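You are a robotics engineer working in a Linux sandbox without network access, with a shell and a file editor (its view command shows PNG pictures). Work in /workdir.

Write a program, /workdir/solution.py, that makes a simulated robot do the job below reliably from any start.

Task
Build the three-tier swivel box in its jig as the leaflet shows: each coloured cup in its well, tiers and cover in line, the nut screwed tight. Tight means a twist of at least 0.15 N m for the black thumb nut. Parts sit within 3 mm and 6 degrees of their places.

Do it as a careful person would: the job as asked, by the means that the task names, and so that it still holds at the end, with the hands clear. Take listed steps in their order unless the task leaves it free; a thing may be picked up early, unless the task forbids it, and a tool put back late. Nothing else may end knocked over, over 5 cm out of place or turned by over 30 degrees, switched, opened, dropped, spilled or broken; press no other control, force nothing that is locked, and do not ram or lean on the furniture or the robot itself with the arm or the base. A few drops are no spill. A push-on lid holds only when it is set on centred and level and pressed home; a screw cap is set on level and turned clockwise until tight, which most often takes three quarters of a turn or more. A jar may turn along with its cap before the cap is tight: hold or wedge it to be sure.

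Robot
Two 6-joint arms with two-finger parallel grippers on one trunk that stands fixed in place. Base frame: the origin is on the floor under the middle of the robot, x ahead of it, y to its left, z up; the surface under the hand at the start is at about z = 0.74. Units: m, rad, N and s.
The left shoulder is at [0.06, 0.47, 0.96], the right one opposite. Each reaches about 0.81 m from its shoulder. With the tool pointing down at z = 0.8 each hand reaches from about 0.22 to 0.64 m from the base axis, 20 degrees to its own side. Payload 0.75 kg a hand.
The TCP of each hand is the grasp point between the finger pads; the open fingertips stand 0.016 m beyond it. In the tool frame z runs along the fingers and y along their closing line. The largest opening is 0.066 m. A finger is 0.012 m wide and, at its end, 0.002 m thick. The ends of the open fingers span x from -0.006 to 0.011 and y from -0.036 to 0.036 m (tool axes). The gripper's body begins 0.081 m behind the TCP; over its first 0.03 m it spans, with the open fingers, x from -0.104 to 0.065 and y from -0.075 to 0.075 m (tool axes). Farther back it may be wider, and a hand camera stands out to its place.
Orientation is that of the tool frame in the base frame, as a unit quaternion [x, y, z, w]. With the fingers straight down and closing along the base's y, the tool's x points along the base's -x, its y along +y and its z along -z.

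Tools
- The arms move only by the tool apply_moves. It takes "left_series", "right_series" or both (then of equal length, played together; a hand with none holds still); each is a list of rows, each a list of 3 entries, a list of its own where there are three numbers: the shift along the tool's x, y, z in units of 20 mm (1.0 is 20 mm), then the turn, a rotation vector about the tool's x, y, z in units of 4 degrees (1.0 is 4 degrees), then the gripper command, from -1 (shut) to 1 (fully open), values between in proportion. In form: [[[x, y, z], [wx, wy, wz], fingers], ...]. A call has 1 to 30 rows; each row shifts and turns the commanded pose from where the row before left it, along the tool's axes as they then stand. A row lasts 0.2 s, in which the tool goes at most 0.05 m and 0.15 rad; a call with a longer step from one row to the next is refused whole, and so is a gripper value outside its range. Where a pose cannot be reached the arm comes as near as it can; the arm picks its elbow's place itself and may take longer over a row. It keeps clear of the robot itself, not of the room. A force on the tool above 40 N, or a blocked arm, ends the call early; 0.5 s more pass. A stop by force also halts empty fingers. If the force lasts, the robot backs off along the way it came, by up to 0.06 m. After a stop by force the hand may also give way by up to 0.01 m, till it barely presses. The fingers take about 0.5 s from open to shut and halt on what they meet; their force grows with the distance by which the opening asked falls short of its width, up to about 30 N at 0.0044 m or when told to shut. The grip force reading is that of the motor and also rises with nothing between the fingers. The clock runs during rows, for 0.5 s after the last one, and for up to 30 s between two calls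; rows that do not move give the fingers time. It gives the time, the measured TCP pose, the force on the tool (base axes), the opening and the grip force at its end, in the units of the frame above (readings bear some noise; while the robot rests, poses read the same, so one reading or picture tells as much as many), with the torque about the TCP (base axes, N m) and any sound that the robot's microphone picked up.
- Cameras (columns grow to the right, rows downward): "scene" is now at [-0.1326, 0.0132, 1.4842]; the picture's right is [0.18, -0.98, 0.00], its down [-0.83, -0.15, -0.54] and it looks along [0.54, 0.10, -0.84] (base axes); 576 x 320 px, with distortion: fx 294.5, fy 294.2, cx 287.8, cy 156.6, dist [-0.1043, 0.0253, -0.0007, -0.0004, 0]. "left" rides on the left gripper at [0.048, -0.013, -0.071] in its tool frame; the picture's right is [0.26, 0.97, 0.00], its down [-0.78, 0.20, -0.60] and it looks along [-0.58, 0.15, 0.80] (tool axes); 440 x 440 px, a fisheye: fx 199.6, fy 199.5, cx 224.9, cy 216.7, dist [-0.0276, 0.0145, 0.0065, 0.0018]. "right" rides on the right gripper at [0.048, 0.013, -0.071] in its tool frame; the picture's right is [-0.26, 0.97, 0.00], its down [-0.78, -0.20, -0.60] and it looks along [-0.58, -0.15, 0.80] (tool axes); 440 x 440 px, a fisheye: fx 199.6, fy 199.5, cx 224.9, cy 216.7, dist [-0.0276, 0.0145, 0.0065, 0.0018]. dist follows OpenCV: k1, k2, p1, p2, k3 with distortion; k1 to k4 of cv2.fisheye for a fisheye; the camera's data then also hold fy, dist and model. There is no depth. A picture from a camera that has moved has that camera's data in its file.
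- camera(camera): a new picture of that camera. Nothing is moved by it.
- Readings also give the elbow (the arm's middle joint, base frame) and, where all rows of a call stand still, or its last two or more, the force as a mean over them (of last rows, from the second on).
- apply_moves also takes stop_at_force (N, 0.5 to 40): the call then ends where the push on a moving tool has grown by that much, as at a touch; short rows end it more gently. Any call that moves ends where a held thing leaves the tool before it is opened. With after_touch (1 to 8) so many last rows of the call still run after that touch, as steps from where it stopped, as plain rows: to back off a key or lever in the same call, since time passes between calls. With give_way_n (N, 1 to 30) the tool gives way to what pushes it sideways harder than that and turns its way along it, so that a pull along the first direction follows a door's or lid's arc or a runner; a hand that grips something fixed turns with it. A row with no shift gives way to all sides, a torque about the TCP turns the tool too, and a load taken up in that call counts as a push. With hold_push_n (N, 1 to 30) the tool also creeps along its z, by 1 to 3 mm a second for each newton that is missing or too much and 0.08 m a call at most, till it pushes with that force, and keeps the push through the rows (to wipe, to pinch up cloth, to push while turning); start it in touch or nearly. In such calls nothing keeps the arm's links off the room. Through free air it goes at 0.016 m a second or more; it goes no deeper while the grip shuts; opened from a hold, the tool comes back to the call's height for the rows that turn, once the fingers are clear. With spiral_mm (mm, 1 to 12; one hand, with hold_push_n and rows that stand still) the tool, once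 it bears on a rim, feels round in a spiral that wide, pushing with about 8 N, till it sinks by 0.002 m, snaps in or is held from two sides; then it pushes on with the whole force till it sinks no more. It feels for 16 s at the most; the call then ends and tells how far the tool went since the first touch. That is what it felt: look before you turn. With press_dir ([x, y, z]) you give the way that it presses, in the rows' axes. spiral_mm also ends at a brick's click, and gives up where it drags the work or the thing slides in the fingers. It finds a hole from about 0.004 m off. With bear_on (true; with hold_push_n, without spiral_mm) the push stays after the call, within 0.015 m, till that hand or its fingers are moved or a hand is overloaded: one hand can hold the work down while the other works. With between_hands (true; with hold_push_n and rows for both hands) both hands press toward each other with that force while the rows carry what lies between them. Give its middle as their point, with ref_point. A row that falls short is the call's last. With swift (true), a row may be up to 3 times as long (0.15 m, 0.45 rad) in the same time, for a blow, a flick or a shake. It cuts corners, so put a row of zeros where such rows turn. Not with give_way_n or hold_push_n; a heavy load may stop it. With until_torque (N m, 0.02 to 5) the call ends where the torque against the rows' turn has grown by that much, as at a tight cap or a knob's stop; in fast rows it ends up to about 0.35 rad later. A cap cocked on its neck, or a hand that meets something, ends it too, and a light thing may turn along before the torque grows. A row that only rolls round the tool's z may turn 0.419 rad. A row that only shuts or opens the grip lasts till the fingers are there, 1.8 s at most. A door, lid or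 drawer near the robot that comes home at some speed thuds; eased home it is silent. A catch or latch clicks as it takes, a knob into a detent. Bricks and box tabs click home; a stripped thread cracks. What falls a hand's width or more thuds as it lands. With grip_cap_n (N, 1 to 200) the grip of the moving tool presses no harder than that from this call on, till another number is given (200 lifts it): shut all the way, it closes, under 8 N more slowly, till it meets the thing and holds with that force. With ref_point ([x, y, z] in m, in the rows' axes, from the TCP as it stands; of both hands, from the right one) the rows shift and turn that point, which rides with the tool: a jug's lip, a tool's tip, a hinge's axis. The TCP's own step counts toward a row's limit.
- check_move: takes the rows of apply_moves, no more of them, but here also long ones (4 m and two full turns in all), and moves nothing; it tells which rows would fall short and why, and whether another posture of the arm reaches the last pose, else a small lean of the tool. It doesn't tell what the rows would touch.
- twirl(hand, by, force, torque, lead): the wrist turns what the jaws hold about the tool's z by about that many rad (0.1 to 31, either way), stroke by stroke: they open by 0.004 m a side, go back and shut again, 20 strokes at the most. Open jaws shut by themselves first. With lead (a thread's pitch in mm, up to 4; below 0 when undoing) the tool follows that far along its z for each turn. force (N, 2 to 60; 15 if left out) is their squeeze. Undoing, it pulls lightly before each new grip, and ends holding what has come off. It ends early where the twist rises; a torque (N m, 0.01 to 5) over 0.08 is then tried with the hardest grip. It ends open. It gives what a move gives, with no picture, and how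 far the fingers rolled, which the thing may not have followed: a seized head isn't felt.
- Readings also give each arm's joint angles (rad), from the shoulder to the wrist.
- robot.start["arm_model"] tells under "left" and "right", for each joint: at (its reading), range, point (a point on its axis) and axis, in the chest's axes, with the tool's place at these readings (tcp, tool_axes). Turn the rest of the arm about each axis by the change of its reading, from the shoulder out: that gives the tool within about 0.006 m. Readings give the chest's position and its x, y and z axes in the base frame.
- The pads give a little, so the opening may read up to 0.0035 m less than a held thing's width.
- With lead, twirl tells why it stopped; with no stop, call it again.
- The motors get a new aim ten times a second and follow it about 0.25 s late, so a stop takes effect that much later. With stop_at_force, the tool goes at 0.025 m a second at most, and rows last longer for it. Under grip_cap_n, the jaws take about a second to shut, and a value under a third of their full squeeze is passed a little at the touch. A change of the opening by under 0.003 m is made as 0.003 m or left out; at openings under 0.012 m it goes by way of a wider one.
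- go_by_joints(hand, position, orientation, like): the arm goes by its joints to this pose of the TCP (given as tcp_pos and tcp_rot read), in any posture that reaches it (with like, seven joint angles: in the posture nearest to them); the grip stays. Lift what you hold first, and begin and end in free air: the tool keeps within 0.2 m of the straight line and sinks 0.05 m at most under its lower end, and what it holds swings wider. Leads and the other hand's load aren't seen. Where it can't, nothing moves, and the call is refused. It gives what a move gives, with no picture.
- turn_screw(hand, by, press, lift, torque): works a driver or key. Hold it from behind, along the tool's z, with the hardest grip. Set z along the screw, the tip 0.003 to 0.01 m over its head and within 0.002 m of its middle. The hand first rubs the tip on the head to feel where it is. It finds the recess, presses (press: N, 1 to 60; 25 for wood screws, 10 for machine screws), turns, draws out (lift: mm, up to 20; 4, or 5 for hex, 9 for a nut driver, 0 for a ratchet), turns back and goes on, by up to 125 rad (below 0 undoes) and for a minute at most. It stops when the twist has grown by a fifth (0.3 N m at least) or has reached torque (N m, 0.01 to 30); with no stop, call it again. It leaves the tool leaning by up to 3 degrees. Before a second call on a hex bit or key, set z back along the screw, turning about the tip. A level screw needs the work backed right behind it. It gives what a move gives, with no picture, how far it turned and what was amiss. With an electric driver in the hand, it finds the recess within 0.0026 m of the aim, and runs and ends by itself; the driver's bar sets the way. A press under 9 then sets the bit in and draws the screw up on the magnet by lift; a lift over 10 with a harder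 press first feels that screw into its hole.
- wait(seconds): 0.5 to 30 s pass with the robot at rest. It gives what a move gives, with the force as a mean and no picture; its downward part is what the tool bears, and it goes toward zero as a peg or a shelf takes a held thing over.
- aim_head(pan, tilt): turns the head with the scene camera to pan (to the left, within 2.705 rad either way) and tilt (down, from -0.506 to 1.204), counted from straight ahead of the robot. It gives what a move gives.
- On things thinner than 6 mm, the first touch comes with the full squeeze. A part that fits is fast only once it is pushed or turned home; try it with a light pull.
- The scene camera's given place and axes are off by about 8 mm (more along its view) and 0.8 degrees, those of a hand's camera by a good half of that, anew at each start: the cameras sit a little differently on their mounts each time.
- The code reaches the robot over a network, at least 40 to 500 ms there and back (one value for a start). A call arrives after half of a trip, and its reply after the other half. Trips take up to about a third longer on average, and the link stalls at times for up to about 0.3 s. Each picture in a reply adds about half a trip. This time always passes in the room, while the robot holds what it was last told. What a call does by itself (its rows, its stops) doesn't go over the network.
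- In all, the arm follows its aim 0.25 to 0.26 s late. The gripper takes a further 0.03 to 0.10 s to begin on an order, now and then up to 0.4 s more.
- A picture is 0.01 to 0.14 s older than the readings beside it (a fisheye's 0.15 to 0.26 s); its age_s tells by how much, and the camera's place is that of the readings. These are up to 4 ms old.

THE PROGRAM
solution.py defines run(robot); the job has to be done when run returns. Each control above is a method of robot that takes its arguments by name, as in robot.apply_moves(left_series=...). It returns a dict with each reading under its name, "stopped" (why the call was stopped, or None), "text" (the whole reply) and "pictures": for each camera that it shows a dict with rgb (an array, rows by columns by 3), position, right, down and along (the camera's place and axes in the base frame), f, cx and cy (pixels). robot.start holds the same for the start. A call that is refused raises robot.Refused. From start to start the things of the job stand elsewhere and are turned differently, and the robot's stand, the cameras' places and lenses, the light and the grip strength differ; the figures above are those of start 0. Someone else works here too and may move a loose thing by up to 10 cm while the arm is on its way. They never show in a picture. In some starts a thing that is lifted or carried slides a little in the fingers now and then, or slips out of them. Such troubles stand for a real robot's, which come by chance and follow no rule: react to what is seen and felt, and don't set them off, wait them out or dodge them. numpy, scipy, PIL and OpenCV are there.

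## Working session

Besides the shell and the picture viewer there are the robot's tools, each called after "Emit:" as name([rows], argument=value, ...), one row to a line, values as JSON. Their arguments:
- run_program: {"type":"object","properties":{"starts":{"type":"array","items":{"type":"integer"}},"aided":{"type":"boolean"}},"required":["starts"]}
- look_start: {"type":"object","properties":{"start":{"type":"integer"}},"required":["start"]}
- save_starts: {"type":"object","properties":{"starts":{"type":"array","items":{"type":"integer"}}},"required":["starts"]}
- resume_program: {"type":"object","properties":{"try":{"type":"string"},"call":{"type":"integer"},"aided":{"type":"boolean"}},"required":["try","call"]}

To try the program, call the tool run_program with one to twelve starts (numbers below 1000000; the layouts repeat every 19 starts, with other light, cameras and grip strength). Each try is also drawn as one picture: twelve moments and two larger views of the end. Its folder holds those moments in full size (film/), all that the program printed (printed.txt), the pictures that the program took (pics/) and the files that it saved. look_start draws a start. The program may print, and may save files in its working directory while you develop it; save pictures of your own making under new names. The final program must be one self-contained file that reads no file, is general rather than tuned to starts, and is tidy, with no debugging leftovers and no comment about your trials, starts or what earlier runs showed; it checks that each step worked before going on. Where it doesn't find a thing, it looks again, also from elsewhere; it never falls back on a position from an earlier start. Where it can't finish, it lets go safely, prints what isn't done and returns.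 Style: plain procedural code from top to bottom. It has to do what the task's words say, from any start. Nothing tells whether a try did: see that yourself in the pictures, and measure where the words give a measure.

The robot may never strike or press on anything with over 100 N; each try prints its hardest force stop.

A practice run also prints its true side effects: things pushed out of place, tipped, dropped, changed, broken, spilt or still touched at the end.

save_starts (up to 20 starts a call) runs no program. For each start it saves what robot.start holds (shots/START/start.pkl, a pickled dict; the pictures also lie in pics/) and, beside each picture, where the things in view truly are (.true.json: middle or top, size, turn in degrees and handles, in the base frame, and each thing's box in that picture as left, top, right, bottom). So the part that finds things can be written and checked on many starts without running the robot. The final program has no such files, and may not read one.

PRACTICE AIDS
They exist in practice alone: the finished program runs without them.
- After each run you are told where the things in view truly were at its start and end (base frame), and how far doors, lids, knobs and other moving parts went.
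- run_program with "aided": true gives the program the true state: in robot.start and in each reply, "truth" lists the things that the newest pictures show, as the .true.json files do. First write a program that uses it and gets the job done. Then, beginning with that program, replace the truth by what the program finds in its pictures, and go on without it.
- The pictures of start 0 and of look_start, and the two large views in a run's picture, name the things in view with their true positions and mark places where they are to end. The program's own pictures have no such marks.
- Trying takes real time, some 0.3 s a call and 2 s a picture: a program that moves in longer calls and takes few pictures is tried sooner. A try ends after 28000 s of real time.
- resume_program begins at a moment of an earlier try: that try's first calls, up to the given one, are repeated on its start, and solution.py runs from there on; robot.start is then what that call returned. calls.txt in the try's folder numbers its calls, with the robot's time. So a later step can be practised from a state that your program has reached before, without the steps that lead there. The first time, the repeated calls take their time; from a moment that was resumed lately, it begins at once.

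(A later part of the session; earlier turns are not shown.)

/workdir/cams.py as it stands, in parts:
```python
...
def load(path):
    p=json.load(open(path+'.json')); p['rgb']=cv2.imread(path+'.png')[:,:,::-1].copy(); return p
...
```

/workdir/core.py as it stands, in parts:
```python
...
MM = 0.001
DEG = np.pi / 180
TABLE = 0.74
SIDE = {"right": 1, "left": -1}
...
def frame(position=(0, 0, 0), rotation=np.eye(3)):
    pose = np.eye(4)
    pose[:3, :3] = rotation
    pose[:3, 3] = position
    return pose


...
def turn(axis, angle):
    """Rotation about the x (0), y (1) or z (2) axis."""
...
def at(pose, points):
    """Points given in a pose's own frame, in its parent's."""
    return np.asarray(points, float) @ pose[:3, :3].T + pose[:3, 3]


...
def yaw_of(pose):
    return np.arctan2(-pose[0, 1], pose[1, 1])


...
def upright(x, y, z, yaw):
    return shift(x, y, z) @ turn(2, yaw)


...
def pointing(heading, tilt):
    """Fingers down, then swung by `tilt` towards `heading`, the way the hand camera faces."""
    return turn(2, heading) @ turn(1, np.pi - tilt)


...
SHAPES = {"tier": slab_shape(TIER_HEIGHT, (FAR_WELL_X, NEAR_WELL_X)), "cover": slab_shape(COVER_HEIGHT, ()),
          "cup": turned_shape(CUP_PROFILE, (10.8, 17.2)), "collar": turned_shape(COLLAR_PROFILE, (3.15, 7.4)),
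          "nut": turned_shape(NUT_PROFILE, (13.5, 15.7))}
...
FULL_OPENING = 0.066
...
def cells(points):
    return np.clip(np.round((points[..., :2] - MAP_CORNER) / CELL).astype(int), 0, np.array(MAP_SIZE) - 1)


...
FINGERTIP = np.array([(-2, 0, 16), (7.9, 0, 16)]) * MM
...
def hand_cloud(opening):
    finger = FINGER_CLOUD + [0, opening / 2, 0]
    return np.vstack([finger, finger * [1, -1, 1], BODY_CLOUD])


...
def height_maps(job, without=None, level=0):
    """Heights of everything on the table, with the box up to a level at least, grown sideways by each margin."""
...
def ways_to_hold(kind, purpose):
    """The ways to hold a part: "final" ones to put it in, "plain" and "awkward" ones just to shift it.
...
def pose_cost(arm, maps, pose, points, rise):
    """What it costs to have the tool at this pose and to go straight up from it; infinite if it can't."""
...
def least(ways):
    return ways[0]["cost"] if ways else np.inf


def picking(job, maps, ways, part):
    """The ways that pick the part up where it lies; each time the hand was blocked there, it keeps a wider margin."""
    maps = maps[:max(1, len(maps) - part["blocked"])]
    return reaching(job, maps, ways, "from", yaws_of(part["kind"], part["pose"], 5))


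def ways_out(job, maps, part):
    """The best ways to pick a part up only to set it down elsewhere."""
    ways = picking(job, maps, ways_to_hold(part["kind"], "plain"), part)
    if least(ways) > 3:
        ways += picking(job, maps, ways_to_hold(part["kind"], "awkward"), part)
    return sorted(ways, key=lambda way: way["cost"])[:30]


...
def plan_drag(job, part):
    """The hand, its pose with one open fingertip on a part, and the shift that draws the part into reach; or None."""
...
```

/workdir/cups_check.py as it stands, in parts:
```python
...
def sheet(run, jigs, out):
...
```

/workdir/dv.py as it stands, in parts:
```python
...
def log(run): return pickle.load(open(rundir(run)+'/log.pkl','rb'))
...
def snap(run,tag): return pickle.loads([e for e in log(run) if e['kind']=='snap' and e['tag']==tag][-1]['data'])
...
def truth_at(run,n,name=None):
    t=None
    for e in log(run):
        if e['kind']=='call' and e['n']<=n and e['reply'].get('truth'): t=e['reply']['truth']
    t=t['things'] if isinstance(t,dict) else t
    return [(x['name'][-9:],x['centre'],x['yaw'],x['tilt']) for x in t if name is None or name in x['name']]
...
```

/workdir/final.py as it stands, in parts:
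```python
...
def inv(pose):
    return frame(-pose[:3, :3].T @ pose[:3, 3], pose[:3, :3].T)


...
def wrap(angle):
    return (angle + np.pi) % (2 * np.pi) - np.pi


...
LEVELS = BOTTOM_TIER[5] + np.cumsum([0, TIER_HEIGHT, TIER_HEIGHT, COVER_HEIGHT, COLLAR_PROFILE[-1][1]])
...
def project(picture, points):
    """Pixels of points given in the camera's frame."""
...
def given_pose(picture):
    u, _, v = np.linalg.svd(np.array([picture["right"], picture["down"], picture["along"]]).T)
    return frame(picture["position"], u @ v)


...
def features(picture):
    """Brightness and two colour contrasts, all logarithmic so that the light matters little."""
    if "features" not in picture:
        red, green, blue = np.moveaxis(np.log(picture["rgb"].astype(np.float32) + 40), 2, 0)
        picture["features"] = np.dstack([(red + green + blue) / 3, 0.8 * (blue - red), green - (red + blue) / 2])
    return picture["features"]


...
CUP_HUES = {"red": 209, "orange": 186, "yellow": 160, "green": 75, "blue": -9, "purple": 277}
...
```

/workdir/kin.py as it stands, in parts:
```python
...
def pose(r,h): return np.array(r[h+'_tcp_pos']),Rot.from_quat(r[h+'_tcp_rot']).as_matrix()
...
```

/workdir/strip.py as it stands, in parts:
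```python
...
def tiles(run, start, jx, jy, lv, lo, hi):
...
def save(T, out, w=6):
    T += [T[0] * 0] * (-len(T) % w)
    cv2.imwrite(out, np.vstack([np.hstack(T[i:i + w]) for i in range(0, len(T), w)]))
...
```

View /workdir/runs/054_start3006/film.png

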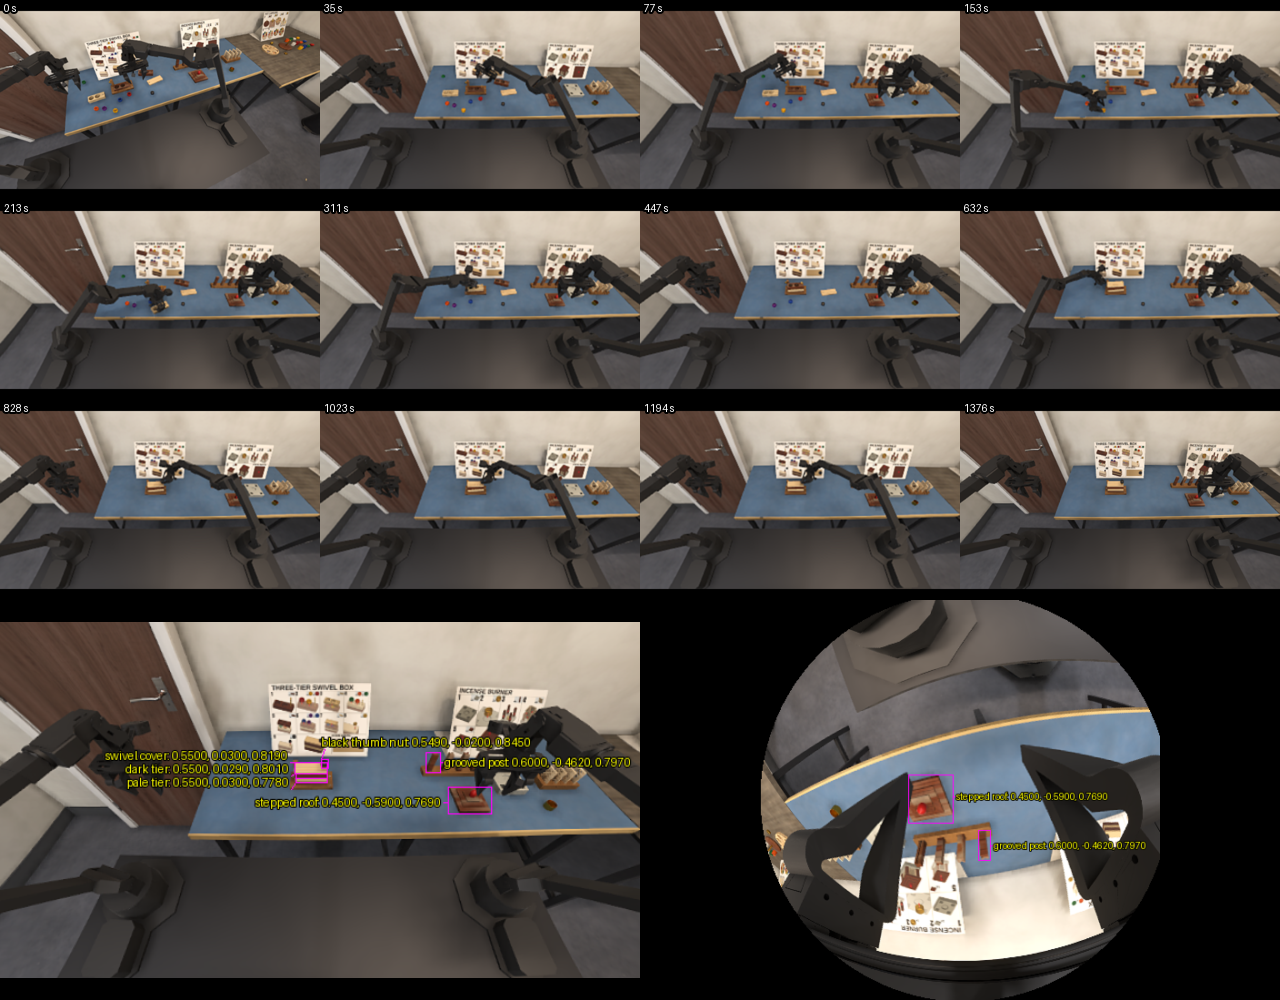

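```bash
cd /workdir && cat > t60.py <<'E'
from dv import *
run='054_start3006'
L=log(run)
snaps=[e for e in L if e['kind']=='snap']
print([(e['tag'],e['n']) for e in snaps])
job=snap(run,'surveyed')
print('jig',job['jig'][:3,3],yaw_of(job['jig'])/DEG)
for n,p in job['parts'].items(): print(n,p['pose'][:3,3].round(4))
print(truth_at(run,335,'collar'), truth_at(run,325,'collar'))
for e in snaps:
    if e['tag'] in('leg','surveyed') and e['n']<=320:
        j=pickle.loads(e['data']); part=j['parts']['collar']
        print(e['n'],[round(least(picking(j,height_maps(j,part,h),ways_to_hold('collar','plain'),part)),2) for h in (0,1,2,3)])
E
python t60.py; tail -22 runs/053_start3006/calls.txt | head -22; grep camera runs/053_start3006/calls.txt | tail -5
```

```text
[('surveyed', 38), ('leg', 38), ('leg', 59), ('leg', 84), ('leg', 101), ('entered', 124), ('leg', 134), ('leg', 160), ('leg', 185), ('entered', 217), ('leg', 227), ('leg', 249), ('leg', 272), ('leg', 290), ('entered', 313), ('leg', 320), ('entered', 347), ('leg', 351), ('entered', 384), ('fasten', 387), ('tighten', 616)]
jig [0.5497 0.0354 0.74  ] -89.57030281182313
red cup [ 0.4609 -0.0028  0.7395]
yellow cup [0.3554 0.1169 0.74  ]
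pale tier [0.5169 0.2319 0.7406]
green cup [0.7217 0.3325 0.7399]
orange cup [0.4185 0.2434 0.7397]
dark tier [ 0.6331 -0.1819  0.7396]
blue cup [0.435  0.0714 0.74  ]
purple cup [0.3998 0.1898 0.7397]
cover [ 0.5297 -0.2274  0.7405]
collar [0.6441 0.123  0.7399]
nut [ 0.4118 -0.1709  0.7398]
[('ss collar', [0.549, -0.019, 0.872], -163.0, 1)] [('ss collar', [0.644, 0.115, 0.744], 153.0, 0)]
38 [np.float64(4.58), np.float64(4.58), np.float64(4.58), np.float64(4.58)]
38 [np.float64(4.58), np.float64(4.58), np.float64(4.58), np.float64(4.58)]
59 [np.float64(4.57), np.float64(4.57), np.float64(4.57), np.float64(4.57)]
84 [np.float64(4.53), np.float64(4.53), np.float64(4.53), np.float64(4.53)]
101 [np.float64(4.53), np.float64(4.53), np.float64(4.53), np.float64(4.53)]
134 [np.float64(4.53), np.float64(4.53), np.float64(4.53), np.float64(4.53)]
160 [np.float64(4.54), np.float64(4.54), np.float64(4.54), np.float64(4.54)]
185 [np.float64(4.53), np.float64(4.53), np.float64(4.53), np.float64(4.53)]
227 [np.float64(4.53), np.float64(4.53), np.float64(4.53), np.float64(4.53)]
249 [np.float64(4.53), np.float64(4.53), np.float64(4.53), np.float64(4.53)]
272 [np.float64(4.53), np.float64(4.53), np.float64(4.53), np.float64(4.53)]
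290 [np.float64(4.53), np.float64(4.53), np.float64(4.53), np.float64(4.53)]
320 [np.float64(4.53), np.float64(4.53), np.float64(4.53), np.float64(4.53)]
312 594.9 s apply_moves
313 596.2 s apply_moves
314 598.5 s apply_moves
315 598.9 s camera
316 601.1 s apply_moves
317 603.0 s apply_moves
318 604.3 s apply_moves
319 606.4 s apply_moves
320 606.8 s camera
321 614.2 s apply_moves
322 615.3 s apply_moves
323 616.6 s apply_moves
324 623.6 s apply_moves
325 624.7 s apply_moves
326 625.1 s camera
327 626.5 s apply_moves
328 627.9 s apply_moves
329 629.3 s apply_moves
330 632.1 s apply_moves
331 632.5 s camera
332 636.8 s apply_moves
333 643.3 s apply_moves
309 590.5 s camera
315 598.9 s camera
320 606.8 s camera
326 625.1 s camera
331 632.5 s camera
```

```bash
cd /workdir && python - <<'E'
import cv2, glob, numpy as np
fs=sorted(glob.glob('runs/053_start3006/pics/*.png'),key=lambda f:int(f.split('/')[-1].split('_')[0]))
print(fs[-4:])
ims=[cv2.imread(f)[::-1,::-1] for f in fs[-2:]]
cv2.imwrite('v/a.png',cv2.resize(np.hstack(ims),None,fx=1.4,fy=1.4,interpolation=cv2.INTER_CUBIC))
E
cat src/p2_shapes.py | sed -n 1,108p; sed -n 60,169p src/p1_frames.py
```

```text
['runs/053_start3006/pics/357_right.png', 'runs/053_start3006/pics/362_right.png', 'runs/053_start3006/pics/369_left.png', 'runs/053_start3006/pics/374_left.png']
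# ---------------------------------------------------------------- shapes
# A shape has sharp edges (rows of point and direction), rounded bodies that show an outline,
# and convex solids that hide what lies behind them. Its origin is under its middle.
# A box is (x from, x to, y from, y to, z from, z to); a profile is a list of (radius, height).

TIER_LENGTH, TIER_WIDTH, TIER_HEIGHT, COVER_HEIGHT = 124.0, 50.0, 23.0, 12.0
POST_X, FAR_WELL_X, NEAR_WELL_X = 49.9, -36.9, 9.0
BOARD = (-85, 85, -42.1, 45, 1.5, 13.1)
BOTTOM_TIER = (-62, 62, -25, 25, 13.1, 26.7)
STOP = (-69.5, -52.4, 26.6, 42.3, 13.1, 80.9)
POST_TOP = 101.8
POST = (POST_X - 3, POST_X + 3, -3, 3, 0, POST_TOP)
CUP_PROFILE = [(11.5, 0), (14.9, 3), (16, 6), (16.6, 10), (16.1, 13.5), (14.6, 17.2)]
COLLAR_PROFILE = [(8.3, 0), (8.55, 0.3), (8.55, 7.1), (8.3, 7.4)]
NUT_PROFILE = [(11.5, 0.6), (13.15, 1.8), (13.5, 15.7), (11, 19), (7.5, 20.6), (2.5, 22)]
LEVELS = BOTTOM_TIER[5] + np.cumsum([0, TIER_HEIGHT, TIER_HEIGHT, COVER_HEIGHT, COLLAR_PROFILE[-1][1]])


def line(start, end, step=3.0, trim=2.0):
    start, end = np.array(start, float), np.array(end, float)
    length = np.linalg.norm(end - start)
    way = (end - start) / length
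    along = np.linspace(trim, length - trim, max(2, int((length - 2 * trim) / step) + 1))
    return np.c_[(start + along[:, None] * way) * MM, np.tile(way, (len(along), 1))]


def ring(x, y, z, radius, count=None):
    angle = np.linspace(0, 2 * np.pi, count or max(14, int(radius * 3)), endpoint=False)
    cos, sin = np.cos(angle), np.sin(angle)
    return np.c_[(x + radius * cos) * MM, (y + radius * sin) * MM, 0 * cos + z * MM, -sin, cos, 0 * cos]


def rim(box, z, trim=2.0):
    ends = [(box[0], box[2], z), (box[1], box[2], z), (box[1], box[3], z), (box[0], box[3], z)]
    return [line(ends[i - 1], ends[i], trim=trim) for i in range(4)]


def uprights(box):
    return [line((x, y, box[4]), (x, y, box[5])) for x in box[:2] for y in box[2:4]]


def corners(box):
    return np.array([(x, y, z) for x in box[:2] for y in box[2:4] for z in box[4:]]) * MM


def lathe(profile, x=0.0, count=48):
    return np.vstack([ring(x, 0, z, radius, count)[:, :3] for radius, z in profile])


def solid(points, grow=-0.3):
    """The planes that bound the convex hull of the points."""
    planes = np.unique(np.round(ConvexHull(points).equations, 6), axis=0)
    return planes - [0, 0, 0, grow * MM]


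def jig_shape():
    post = [(2.7, BOTTOM_TIER[5] + 3), (2.7, POST_TOP - 0.8), (1.9, POST_TOP)]
    edges = rim(BOARD, BOARD[4]) + rim(BOARD, BOARD[5]) + uprights(BOARD)
    edges += rim(STOP, STOP[5]) + uprights(STOP) + rim(BOTTOM_TIER, BOTTOM_TIER[5], 4)
    edges += [ring(x, 0, BOTTOM_TIER[5], 17.55) for x in (FAR_WELL_X, NEAR_WELL_X)]
    edges += [ring(x, y, 14.2, 3.9, 10) for x in (-74.9, 74.9) for y in (17.8, -32.2)]
    solids = [solid(corners(box)) for box in (BOARD, BOTTOM_TIER, STOP)] + [solid(lathe(post, POST_X, 8))]
    return {"edges": np.vstack(edges), "rounds": [lathe(post, POST_X, 24)], "solids": solids}


def slab_shape(height, wells):
    box = (-TIER_LENGTH / 2, TIER_LENGTH / 2, -TIER_WIDTH / 2, TIER_WIDTH / 2, 0, height)
    prism = np.vstack([ring(x * (box[1] - 3.2), y * (box[3] - 3.2), z, 3.2, 12)[:, :3]
                       for x in (-1, 1) for y in (-1, 1) for z in (0.9, height)])
    edges = rim(box, height, 4) + [ring(POST_X, 0, height, 3.2)] + [ring(x, 0, height, 17.55) for x in wells]
    return {"edges": np.vstack(edges), "rounds": [prism], "solids": [solid(prism)], "body": corners(box),
            "hull": solid(corners(box), 1), "height": height * MM, "width": TIER_WIDTH * MM, "round": False}


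def turned_shape(profile, edge):
    """A part that is turned on a lathe, with one sharp circular edge (radius and height) within its outline."""
    body = lathe(profile, count=12)
    return {"edges": ring(0, 0, edge[1], edge[0]), "rounds": [lathe(profile)], "body": body, "hull": solid(body, 1),
            "solids": [solid(lathe(profile, count=24))], "height": profile[-1][1] * MM,
            "width": 2 * max(radius for radius, _ in profile) * MM, "round": True}


def finger_shape(opening):
    """The edges of both fingers that the hand camera sees, in the tool frame."""
    edges = []
    for side in (-1, 1):
        near, far, back, outer, heel = [(x, side * (opening / MM / 2 + y), z) for x, y, z in (
            (7.2, 0, 16), (-1.6, 0, 16), (-23.8, 6.15, -45), (7.9, 2.33, 16), (17.4, 23.3, -32))]
        edges += [line(near, far, 0.5, 1.5), line(far, back, 1.5, 3), line(outer, heel, 1.5, 3)]
    return {"edges": np.vstack(edges), "rounds": [], "solids": []}


JIG = jig_shape()
SHAPES = {"tier": slab_shape(TIER_HEIGHT, (FAR_WELL_X, NEAR_WELL_X)), "cover": slab_shape(COVER_HEIGHT, ()),
          "cup": turned_shape(CUP_PROFILE, (10.8, 17.2)), "collar": turned_shape(COLLAR_PROFILE, (3.15, 7.4)),
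          "nut": turned_shape(NUT_PROFILE, (13.5, 15.7))}
CUP_MOUTH = {"edges": np.vstack([ring(0, 0, 17.2, radius) for radius in (10.8, 14.4)]), "rounds": [], "solids": []}

# One finger, its y counted outward from its pad, and the body of the gripper.
FINGER = [np.array(piece) * MM for piece in (
    [(x, y, z) for x, z, ys in ((7.9, 16, (0, 2.4)), (-2, 16, (0, 2.4)), (17.4, -32, (5, 24)), (-26, -50, (7, 26)))
     for y in ys],
    [(x, y, z) for y in (5, 29) for x, z in ((17, -32), (23, -38), (24, -45), (20, -53), (14, -56), (-27, -54),
                                             (-27, -45))])] + [corners((-26, 16, 7, 36, -80, -52))]
FINGER_SOLIDS = {side: [solid(piece * [1, side, 1], 1.2) for piece in FINGER] for side in (-1, 1)}
PALM_SOLID = solid(corners((-110, 10, -90, 90, -110, -66)), 0)




def gap(a, b):
    """The nudge, in a's own axes, that leads from a to b."""
    step = inv(a) @ b
    return np.r_[step[:3, 3], Rotation.from_matrix(step[:3, :3]).as_rotvec()]


def adjoint(pose):
    """Carries a small nudge from the pose's own axes into its parent's."""
    rotation = pose[:3, :3]
    lever = np.cross(pose[:3, 3], rotation.T).T
    return np.block([[rotation, lever], [np.zeros((3, 3)), rotation]])


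def spread(millimetres, degrees, about=np.eye(4)):
    """Covariance of a pose that is unsure by so much along and round the axes of `about`."""
    sigma = np.r_[np.broadcast_to(millimetres, 3) * MM, np.broadcast_to(degrees, 3) * DEG]
    root = adjoint(about) * sigma
    return root @ root.T


def wrap(angle):
    return (angle + np.pi) % (2 * np.pi) - np.pi


def yaw_of(pose):
    return np.arctan2(-pose[0, 1], pose[1, 1])


def lean_of(pose):
    return np.arccos(np.clip(pose[2, 2], -1, 1))


def upright(x, y, z, yaw):
    return shift(x, y, z) @ turn(2, yaw)


def apart(a, b):
    return np.hypot(*(a[:2, 3] - b[:2, 3]))


def pointing(heading, tilt):
    """Fingers down, then swung by `tilt` towards `heading`, the way the hand camera faces."""
    return turn(2, heading) @ turn(1, np.pi - tilt)


# ---------------------------------------------------------------- kinematics

UPPER_ARM = np.hypot(0.06, 0.3)
UPPER_BEND = np.arctan2(0.06, 0.3)
FOREARM = 0.3
WRIST_TO_TCP = 0.1997
JOINT_LOW = np.array([-2.9, -1.6, 0.42, -1.9, 0.25, -2.93])
JOINT_HIGH = np.array([2.9, 1.2, 2.75, 1.9, 2.1, 2.93])


def shoulder(hand):
    return np.array([0.06, -0.47 * SIDE[hand], 0.96])


def forward(hand, q):
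    """Tool pose at the joint angles q, and the joints' screw axes as columns."""
    side = SIDE[hand]
    chain = [(2, side, 0, (0, 0, 0)), (1, 1, 0, (0.06, 0, 0.3)), (1, 1, -np.pi / 2, (FOREARM, 0, 0)),
             (0, side, 0, (0, 0, 0)), (1, 1, 0, (0, 0, 0)), (0, side, 0, (WRIST_TO_TCP, 0, 0))]
    pose, points, axes = frame(shoulder(hand)), [], []
    for angle, (axis, sign, zero, link) in zip(q, chain):
        points.append(pose[:3, 3])
        axes.append(sign * pose[:3, axis])
        pose = pose @ turn(axis, sign * angle + zero) @ frame(link)
    return pose @ turn(1, np.pi / 2), np.c_[np.cross(points, axes), axes].T


def inverse(hand, pose):
    """Joint angles for a tool pose; beyond its reach the arm is stretched towards it."""
    side = SIDE[hand]
    x, y, z = pose[:3, 3] - WRIST_TO_TCP * pose[:3, 2] - shoulder(hand)
    bearing, radius = np.arctan2(y, x), np.hypot(x, y)
    span = np.hypot(radius, z)
    cosine = (UPPER_ARM ** 2 + span ** 2 - FOREARM ** 2) / (2 * UPPER_ARM * span)
    upper = np.arctan2(z, radius) + np.arccos(min(cosine, 1))
    fore = np.arctan2(z - UPPER_ARM * np.sin(upper), radius - UPPER_ARM * np.cos(upper))
    lift = np.pi / 2 - upper - UPPER_BEND
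    wrist = turn(1, fore) @ turn(2, -bearing) @ pose @ turn(1, -np.pi / 2)
    return np.array([side * bearing, lift, np.pi / 2 - fore - lift,
                     side * np.arctan2(wrist[1, 0], -wrist[2, 0]), np.arccos(np.clip(wrist[0, 0], -1, 1)),
                     side * np.arctan2(wrist[0, 1], wrist[0, 2])])


def tool_at(arm, q):
    """Where the tool truly is when the joints read q."""
    return frame(arm["errors"][6:9]) @ forward(arm["hand"], q + arm["errors"][:6])[0]


def joints_for(arm, pose):
    """What the joints read when the tool truly is at this pose."""
    return inverse(arm["hand"], frame(-arm["errors"][6:9]) @ pose) - arm["errors"][:6]


def tool(arm):
    return tool_at(arm, arm["q"])


def joint_room(arm, pose):
    """How far the tightest joint is from its useful limit at this pose; below zero it is out of reach."""
    q = joints_for(arm, pose)
    return min((q - JOINT_LOW).min(), (JOINT_HIGH - q).min(), q[2] + arm["errors"][2] - JOINT_LOW[2])
```

View /workdir/v/a.png

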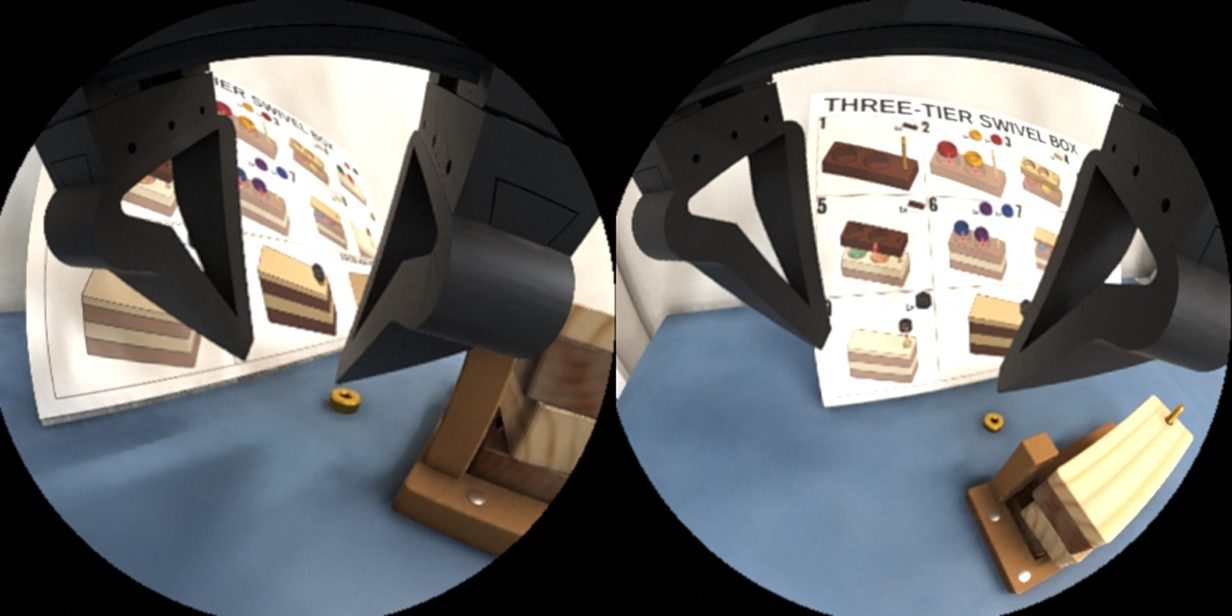

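```bash
cd /workdir && nproc && cat > t61.py <<'E'
from dv import *
import time
run='054_start3006'
L=log(run)
e=[e for e in L if e['kind']=='snap' and e['n']==320][0]
job=pickle.loads(e['data']); part=job['parts']['collar']
part['pose']=upright(0.648,0.070,0.74,0)
maps=height_maps(job,part)
t=time.time(); print('outs',least(ways_out(job,maps,part)),time.time()-t)
kind='collar'
top, points = at(part["pose"], (0, 0, SHAPES[kind]["height"])), hand_cloud(FULL_OPENING)
for opening in (FULL_OPENING,0.03,0):
  points=hand_cloud(opening)
  tips = np.vstack([FINGERTIP + (0, side * (opening / 2 + MM), 0) for side in (-1, 1)])
  touches=[]
  for hand, heading, roll, tilt in product(SIDE, range(0, 360, 10), range(-56, 57, 8), range(-48, 65, 8)):
    rotation = (turn(2, heading * DEG) @ turn(0, roll * DEG) @ pointing(0, tilt * DEG))[:3, :3]
    touch = frame(top - min(tips @ rotation.T, key=lambda tip: tip[2]), rotation)
    c=pose_cost(job["arms"][hand], maps, touch, points, 0.03)
    if np.isfinite(c): touches.append((round(c,2),hand,heading,roll,tilt,round(np.arccos(-rotation[2,2])/DEG)))
  touches.sort(); print(opening,len(touches),touches[:12])
t=time.time(); print(plan_drag(job,part),time.time()-t)
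h=maps[-1]; im=np.uint8(np.clip((h-TABLE)/0.15,0,1)*255); im=cv2.applyColorMap(im,cv2.COLORMAP_JET); im[job['table']&(h<TABLE+MM)]=(200,200,200)
c=cells(part['pose'][:3,3]); cv2.circle(im,(int(c[1]),int(c[0])),4,(0,0,0),1)
cv2.imwrite('v/a.png',cv2.resize(im[::-1,::-1],None,fx=1.7,fy=1.7,interpolation=cv2.INTER_NEAREST))
E
python t61.py
```

```text
2
outs inf 0.32140636444091797
0.066 0 []
0.03 0 []
0 0 []
None 1.888324499130249
```

View /workdir/v/a.png

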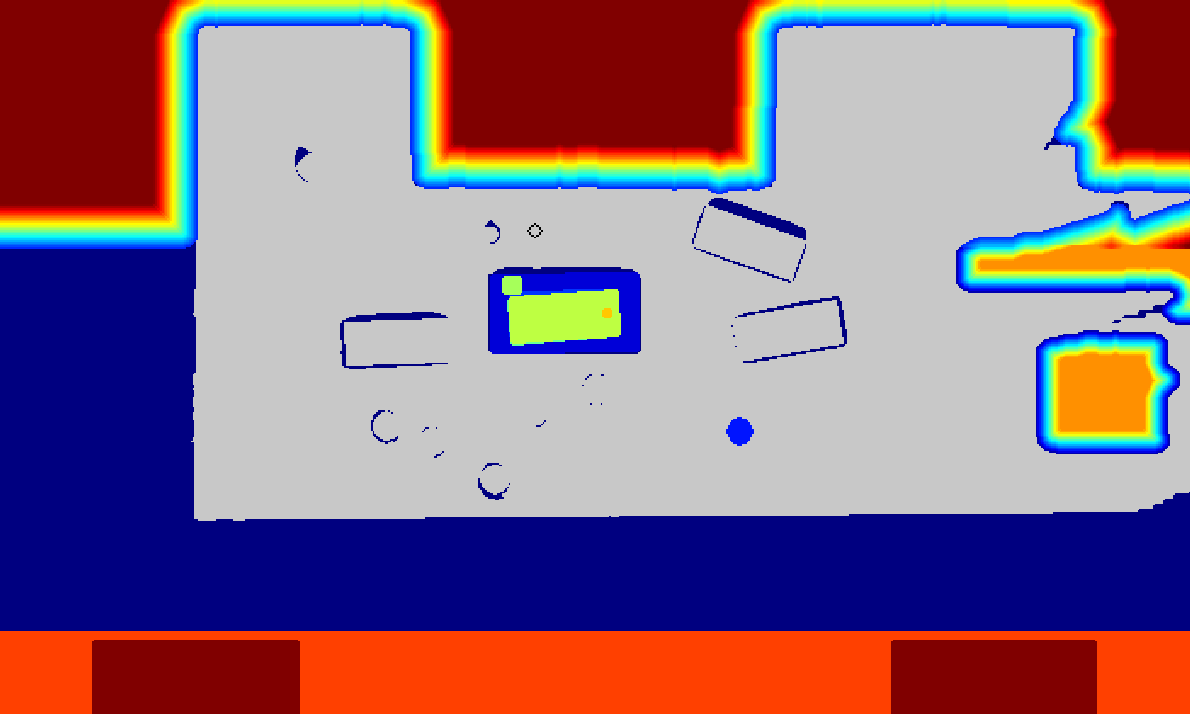

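```bash
cd /workdir && cat > t62.py <<'E'
from dv import *
import time, sys
run='054_start3006'
L=log(run)
e=[e for e in L if e['kind']=='snap' and e['n']==320][0]
job=pickle.loads(e['data']); part=job['parts']['collar']; kind='collar'
maps=height_maps(job,part)
def touches(opening,tilts,rolls):
  top=at(part["pose"], (0, 0, SHAPES[kind]["height"]))
  points=hand_cloud(opening)
  tips = np.vstack([FINGERTIP + (0, side * (opening / 2 + MM), 0) for side in (-1, 1)])
  for hand, heading, roll, tilt in product(SIDE, range(0, 360, 10), rolls, tilts):
    rotation = (turn(2, heading * DEG) @ turn(0, roll * DEG) @ pointing(0, tilt * DEG))[:3, :3]
    touch = frame(top - min(tips @ rotation.T, key=lambda tip: tip[2]), rotation)
    if np.isfinite(pose_cost(job["arms"][hand], maps, touch, points, 0.03)): return True
  return False
ys=np.arange(0.15,-0.13,-0.02)
print('     '+' '.join('%3d'%round(y*100) for y in ys))
for x in (0.685,0.665,0.645,0.625,0.61):
    row=[]
    for y in ys:
        part['pose']=upright(x,y,0.74,0)
        if np.isfinite(least(ways_out(job,maps,part))): c='G'
        elif touches(FULL_OPENING,range(-48,49,8),range(-56,57,8)): c='d'
        elif touches(FULL_OPENING,range(-64,65,8),range(-64,65,8)): c='w'
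        elif touches(0.0,range(-64,65,8),range(-64,65,8)): c='s'
        else: c='.'
        row.append('%3s'%c)
    print('%.3f'%x,' '.join(row),flush=True)
E
timeout 560 python t62.py; python - <<'E'
import pickle
s=pickle.load(open('/workdir/shots/0/start.pkl','rb'))
for j in s['arm_model']['left']['joints'] if 'joints' in s['arm_model']['left'] else s['arm_model']['left']: print(j)
E
cat runs/053_start3004/printed.txt; grep -v "apply_moves$\|camera$" runs/053_start3004/calls.txt
```

```text
      15  13  11   9   7   5   3   1  -1  -3  -5  -7  -9 -11 -13
0.685   G   d   d   .   .   .   .   .   .   .   .   d   G   G   G
0.665   G   G   G   d   .   .   .   .   .   .   d   G   G   G   G
0.645   G   G   G   d   w   .   .   .   d   d   G   G   G   G   G
0.625   G   G   G   d   d   .   .   .   w   d   G   G   G   G   G
0.610   G   G   d   d   d   .   .   .   s   d   d   G   G   G   G
at
range
point
axis
slides
tcp
tool_axes
The box is built and the nut is tight.
3 10.3 s aim_head
4 11.3 s wait
```

```bash
cd /workdir && cat cups_check.py; cat strip.py
```

```text
"""Contact sheet: for each try and tier, the hand picture that shows that tier's cups best, turned to a top view."""
import sys, json, glob, numpy as np, cv2
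import final as F
def sheet(run, jigs, out):
    rows = []
    for start, (jx, jy) in jigs.items():
        d = f"runs/{run}_start{start}/pics"
        best = [(-1, None, '')] * 3
        pairs = [("red", "yellow"), ("green", "orange"), ("blue", "purple")]
        for f in sorted(glob.glob(d + "/*_right.json") + glob.glob(d + "/*_left.json")):
            p = json.load(open(f)); pose = F.given_pose(p)
            if np.hypot(pose[0, 3] - jx, pose[1, 3] - jy) > 0.2 or pose[2, 3] > 1.05: continue
            im = cv2.imread(f[:-4] + "png")
            for lv, (a, b) in enumerate(pairs):
                z = F.TABLE + F.LEVELS[lv] / 1000
                xs, ys = np.meshgrid(np.linspace(0.045, -0.045, 120), np.linspace(0.09, -0.09, 240), indexing='ij')
                pts = np.dstack([xs + jx, ys + jy, np.full_like(xs, z)]).reshape(-1, 3)
                px = np.float32(F.project(p, F.at(F.inv(pose), pts)).reshape(120, 240, 2))
                top = cv2.remap(im, px, None, cv2.INTER_LINEAR)
                ft = F.features({"rgb": top[..., ::-1]})
                hue, st = np.arctan2(ft[..., 2], ft[..., 1]), np.hypot(ft[..., 2], ft[..., 1])
                hsv = cv2.cvtColor(top, cv2.COLOR_BGR2HSV)
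                spots = []
                for c in (a, b):
                    m = (abs(F.wrap(hue - F.CUP_HUES[c] * F.DEG)) < 13 * F.DEG) & (st > 0.27) & (hsv[..., 1] > (90 if c in ('purple', 'green') else 165))
                    k, lab, stats, mid = cv2.connectedComponentsWithStats(cv2.morphologyEx(np.uint8(m), cv2.MORPH_CLOSE, np.ones((3, 3))))
                    spots.append([mid[i] for i in range(1, k) if stats[i, 4] > 150 and 30 < stats[i, 2] < 52 and 30 < stats[i, 3] < 52])
                if any(abs(v[0] - u[0] - 61) < 9 and abs(v[1] - u[1]) < 14 for u in spots[0] for v in spots[1]):
                    best[lv] = (1, top, f.split('/')[-1][:-5])
        row = []
        for n, top, name in best:
            top = np.zeros((120, 240, 3), np.uint8) if top is None else top.copy(); cv2.putText(top, f"{start} {name}", (2, 10), 0, 0.36, (255, 255, 255), 1); row.append(top)
        rows.append(np.hstack(row))
    if len(rows) % 2: rows.append(rows[0] * 0)
    h = len(rows) // 2
    cv2.imwrite(out, np.hstack([np.vstack(rows[:h]), np.zeros((120 * h, 12, 3), np.uint8), np.vstack(rows[h:])]))
if __name__ == "__main__":
    J = {2000: (.55, -.12), 2001: (.5, -.02), 2002: (.4, -.02), 2003: (.5, -.02), 2004: (.5, .03), 2005: (.5, -.07), 2006: (.45, .03), 2007: (.55, -.02), 2008: (.45, -.12), 2009: (.45, -.12)}
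    sheet("041", J, "v/cups041.png")
import sys, json, glob, numpy as np, cv2
import final as F
def tiles(run, start, jx, jy, lv, lo, hi):
    out = []
    for f in sorted(glob.glob(f"runs/{run}_start{start}/pics/*t.json")):
        n = int(f.split('/')[-1][:3])
        p = json.load(open(f)); pose = F.given_pose(p)
        if not lo <= n <= hi or np.hypot(pose[0, 3] - jx, pose[1, 3] - jy) > 0.2: continue
        xs, ys = np.meshgrid(np.linspace(0.045, -0.045, 120), np.linspace(0.09, -0.09, 240), indexing='ij')
        pts = np.dstack([xs + jx, ys + jy, np.full_like(xs, F.TABLE + F.LEVELS[lv] / 1000)]).reshape(-1, 3)
        top = cv2.remap(cv2.imread(f[:-4] + "png"), np.float32(F.project(p, F.at(F.inv(pose), pts)).reshape(120, 240, 2)), None, cv2.INTER_LINEAR)
        cv2.putText(top, f"{start} {f.split('/')[-1][:-5]}", (2, 10), 0, 0.36, (255, 255, 255), 1); out.append(top)
    return out
def save(T, out, w=6):
    T += [T[0] * 0] * (-len(T) % w)
    cv2.imwrite(out, np.vstack([np.hstack(T[i:i + w]) for i in range(0, len(T), w)]))
if __name__ == "__main__":
    save(tiles("041", 2005, .5, -.07, 2, 263, 285) + tiles("041", 2009, .45, -.12, 0, 80, 115), "v/a.png")
```

```bash
cd /workdir && python - <<'E'
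from cups_check import sheet
J={3000:(.5,-.07),3001:(.4,-.02),3002:(.5,-.07),3003:(.45,-.02),3004:(.5,.03),3005:(.45,-.07),3006:(.55,.03),3007:(.55,-.12),3008:(.5,-.02),3009:(.4,-.02)}
sheet("053",J,"v/cups053.png")
E
```

```text
(no output)
```

View /workdir/v/cups053.png

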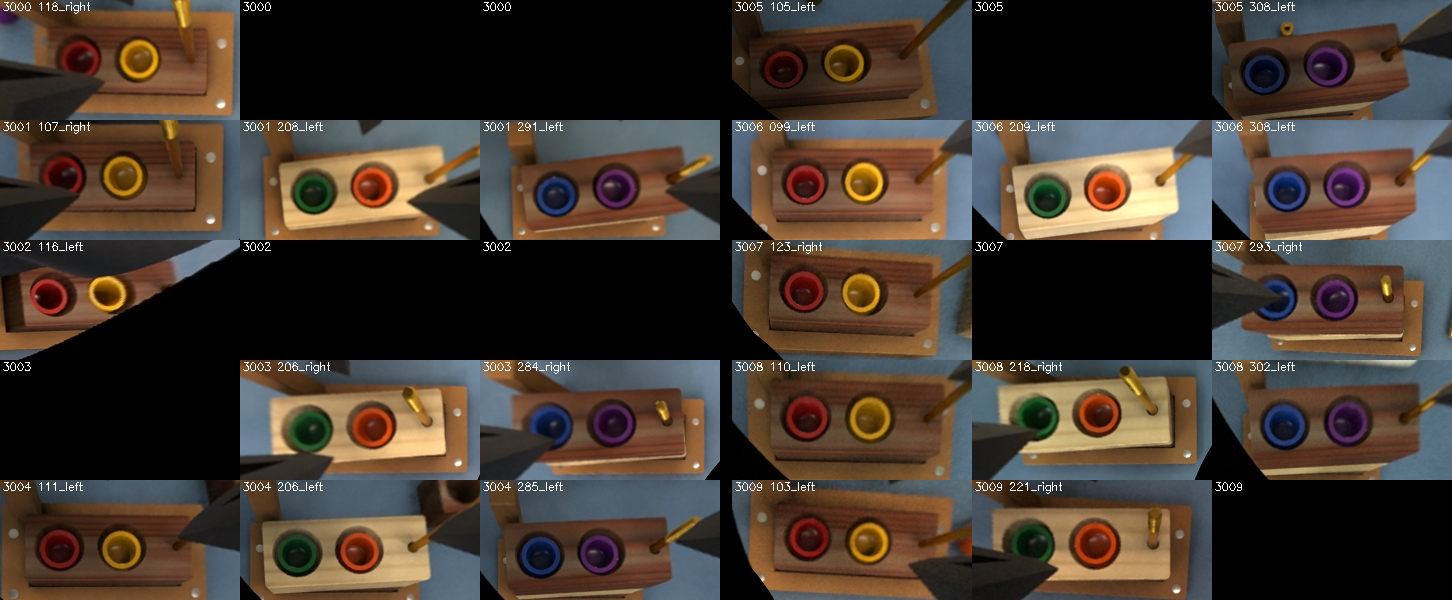

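```bash
cd /workdir && cat > t63.py <<'E'
import json, glob, numpy as np, cv2
import final as F
def best(run,start,jx,jy,lv,k=3):
    pairs = [("red", "yellow"), ("green", "orange"), ("blue", "purple")]
    out=[]
    for f in sorted(glob.glob(f"runs/{run}_start{start}/pics/*t.json")):
        p = json.load(open(f)); pose = F.given_pose(p)
        if np.hypot(pose[0, 3] - jx, pose[1, 3] - jy) > 0.2 or pose[2,3]>1.05: continue
        xs, ys = np.meshgrid(np.linspace(0.045, -0.045, 120), np.linspace(0.09, -0.09, 240), indexing='ij')
        pts = np.dstack([xs + jx, ys + jy, np.full_like(xs, F.TABLE + F.LEVELS[lv] / 1000)]).reshape(-1, 3)
        top = cv2.remap(cv2.imread(f[:-4] + "png"), np.float32(F.project(p, F.at(F.inv(pose), pts)).reshape(120, 240, 2)), None, cv2.INTER_LINEAR)
        ft = F.features({"rgb": top[..., ::-1]}); hue, st = np.arctan2(ft[..., 2], ft[..., 1]), np.hypot(ft[..., 2], ft[..., 1]); hsv = cv2.cvtColor(top, cv2.COLOR_BGR2HSV)
        n=[((abs(F.wrap(hue - F.CUP_HUES[c] * F.DEG)) < 13 * F.DEG) & (st > 0.27) & (hsv[..., 1] > (90 if c in ('purple', 'green') else 165)))[25:95,a:b].sum() for c,(a,b) in zip(pairs[lv],((35,100),(100,170)))]
        cv2.putText(top, f"{start} {f.split('/')[-1][:-5]}", (2, 10), 0, 0.36, (255, 255, 255), 1); out.append((min(n)>120,int(f.split('/')[-1][:3]),top))
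    out=[o[2] for o in out if o[0]][-k:]
    return out+[np.zeros((120,240,3),np.uint8)]*(k-len(out))
if __name__=="__main__":
    T=[]
    for a in [(3000,.5,-.07,1),(3000,.5,-.07,2),(3002,.5,-.07,1),(3002,.5,-.07,2),(3003,.45,-.02,0),(3005,.45,-.07,1),(3007,.55,-.12,1),(3009,.4,-.02,2)]: T+=best("053",*a)
    cv2.imwrite('v/a.png',np.vstack([np.hstack(T[i:i+6]) for i in range(0,len(T),6)]))
E
python t63.py
```

```text
(no output)
```

View /workdir/v/a.png

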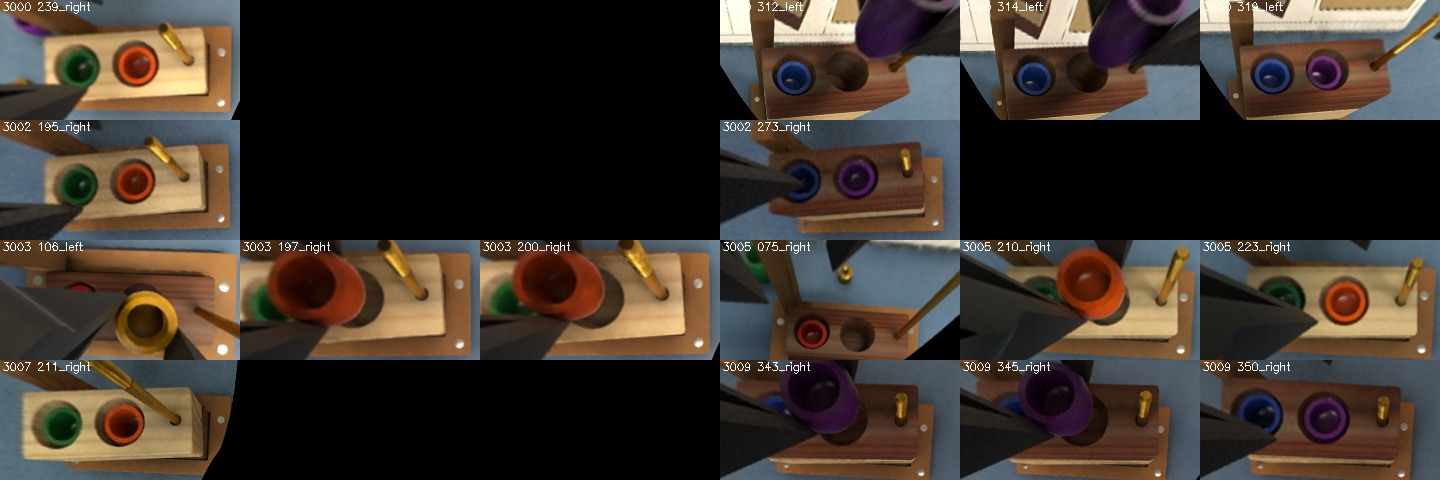

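```bash
cd /workdir && python - <<'E'
from strip import *
save(tiles("053",3003,.45,-.02,0,70,135),"v/a.png")
E
```

```text
(no output)
```

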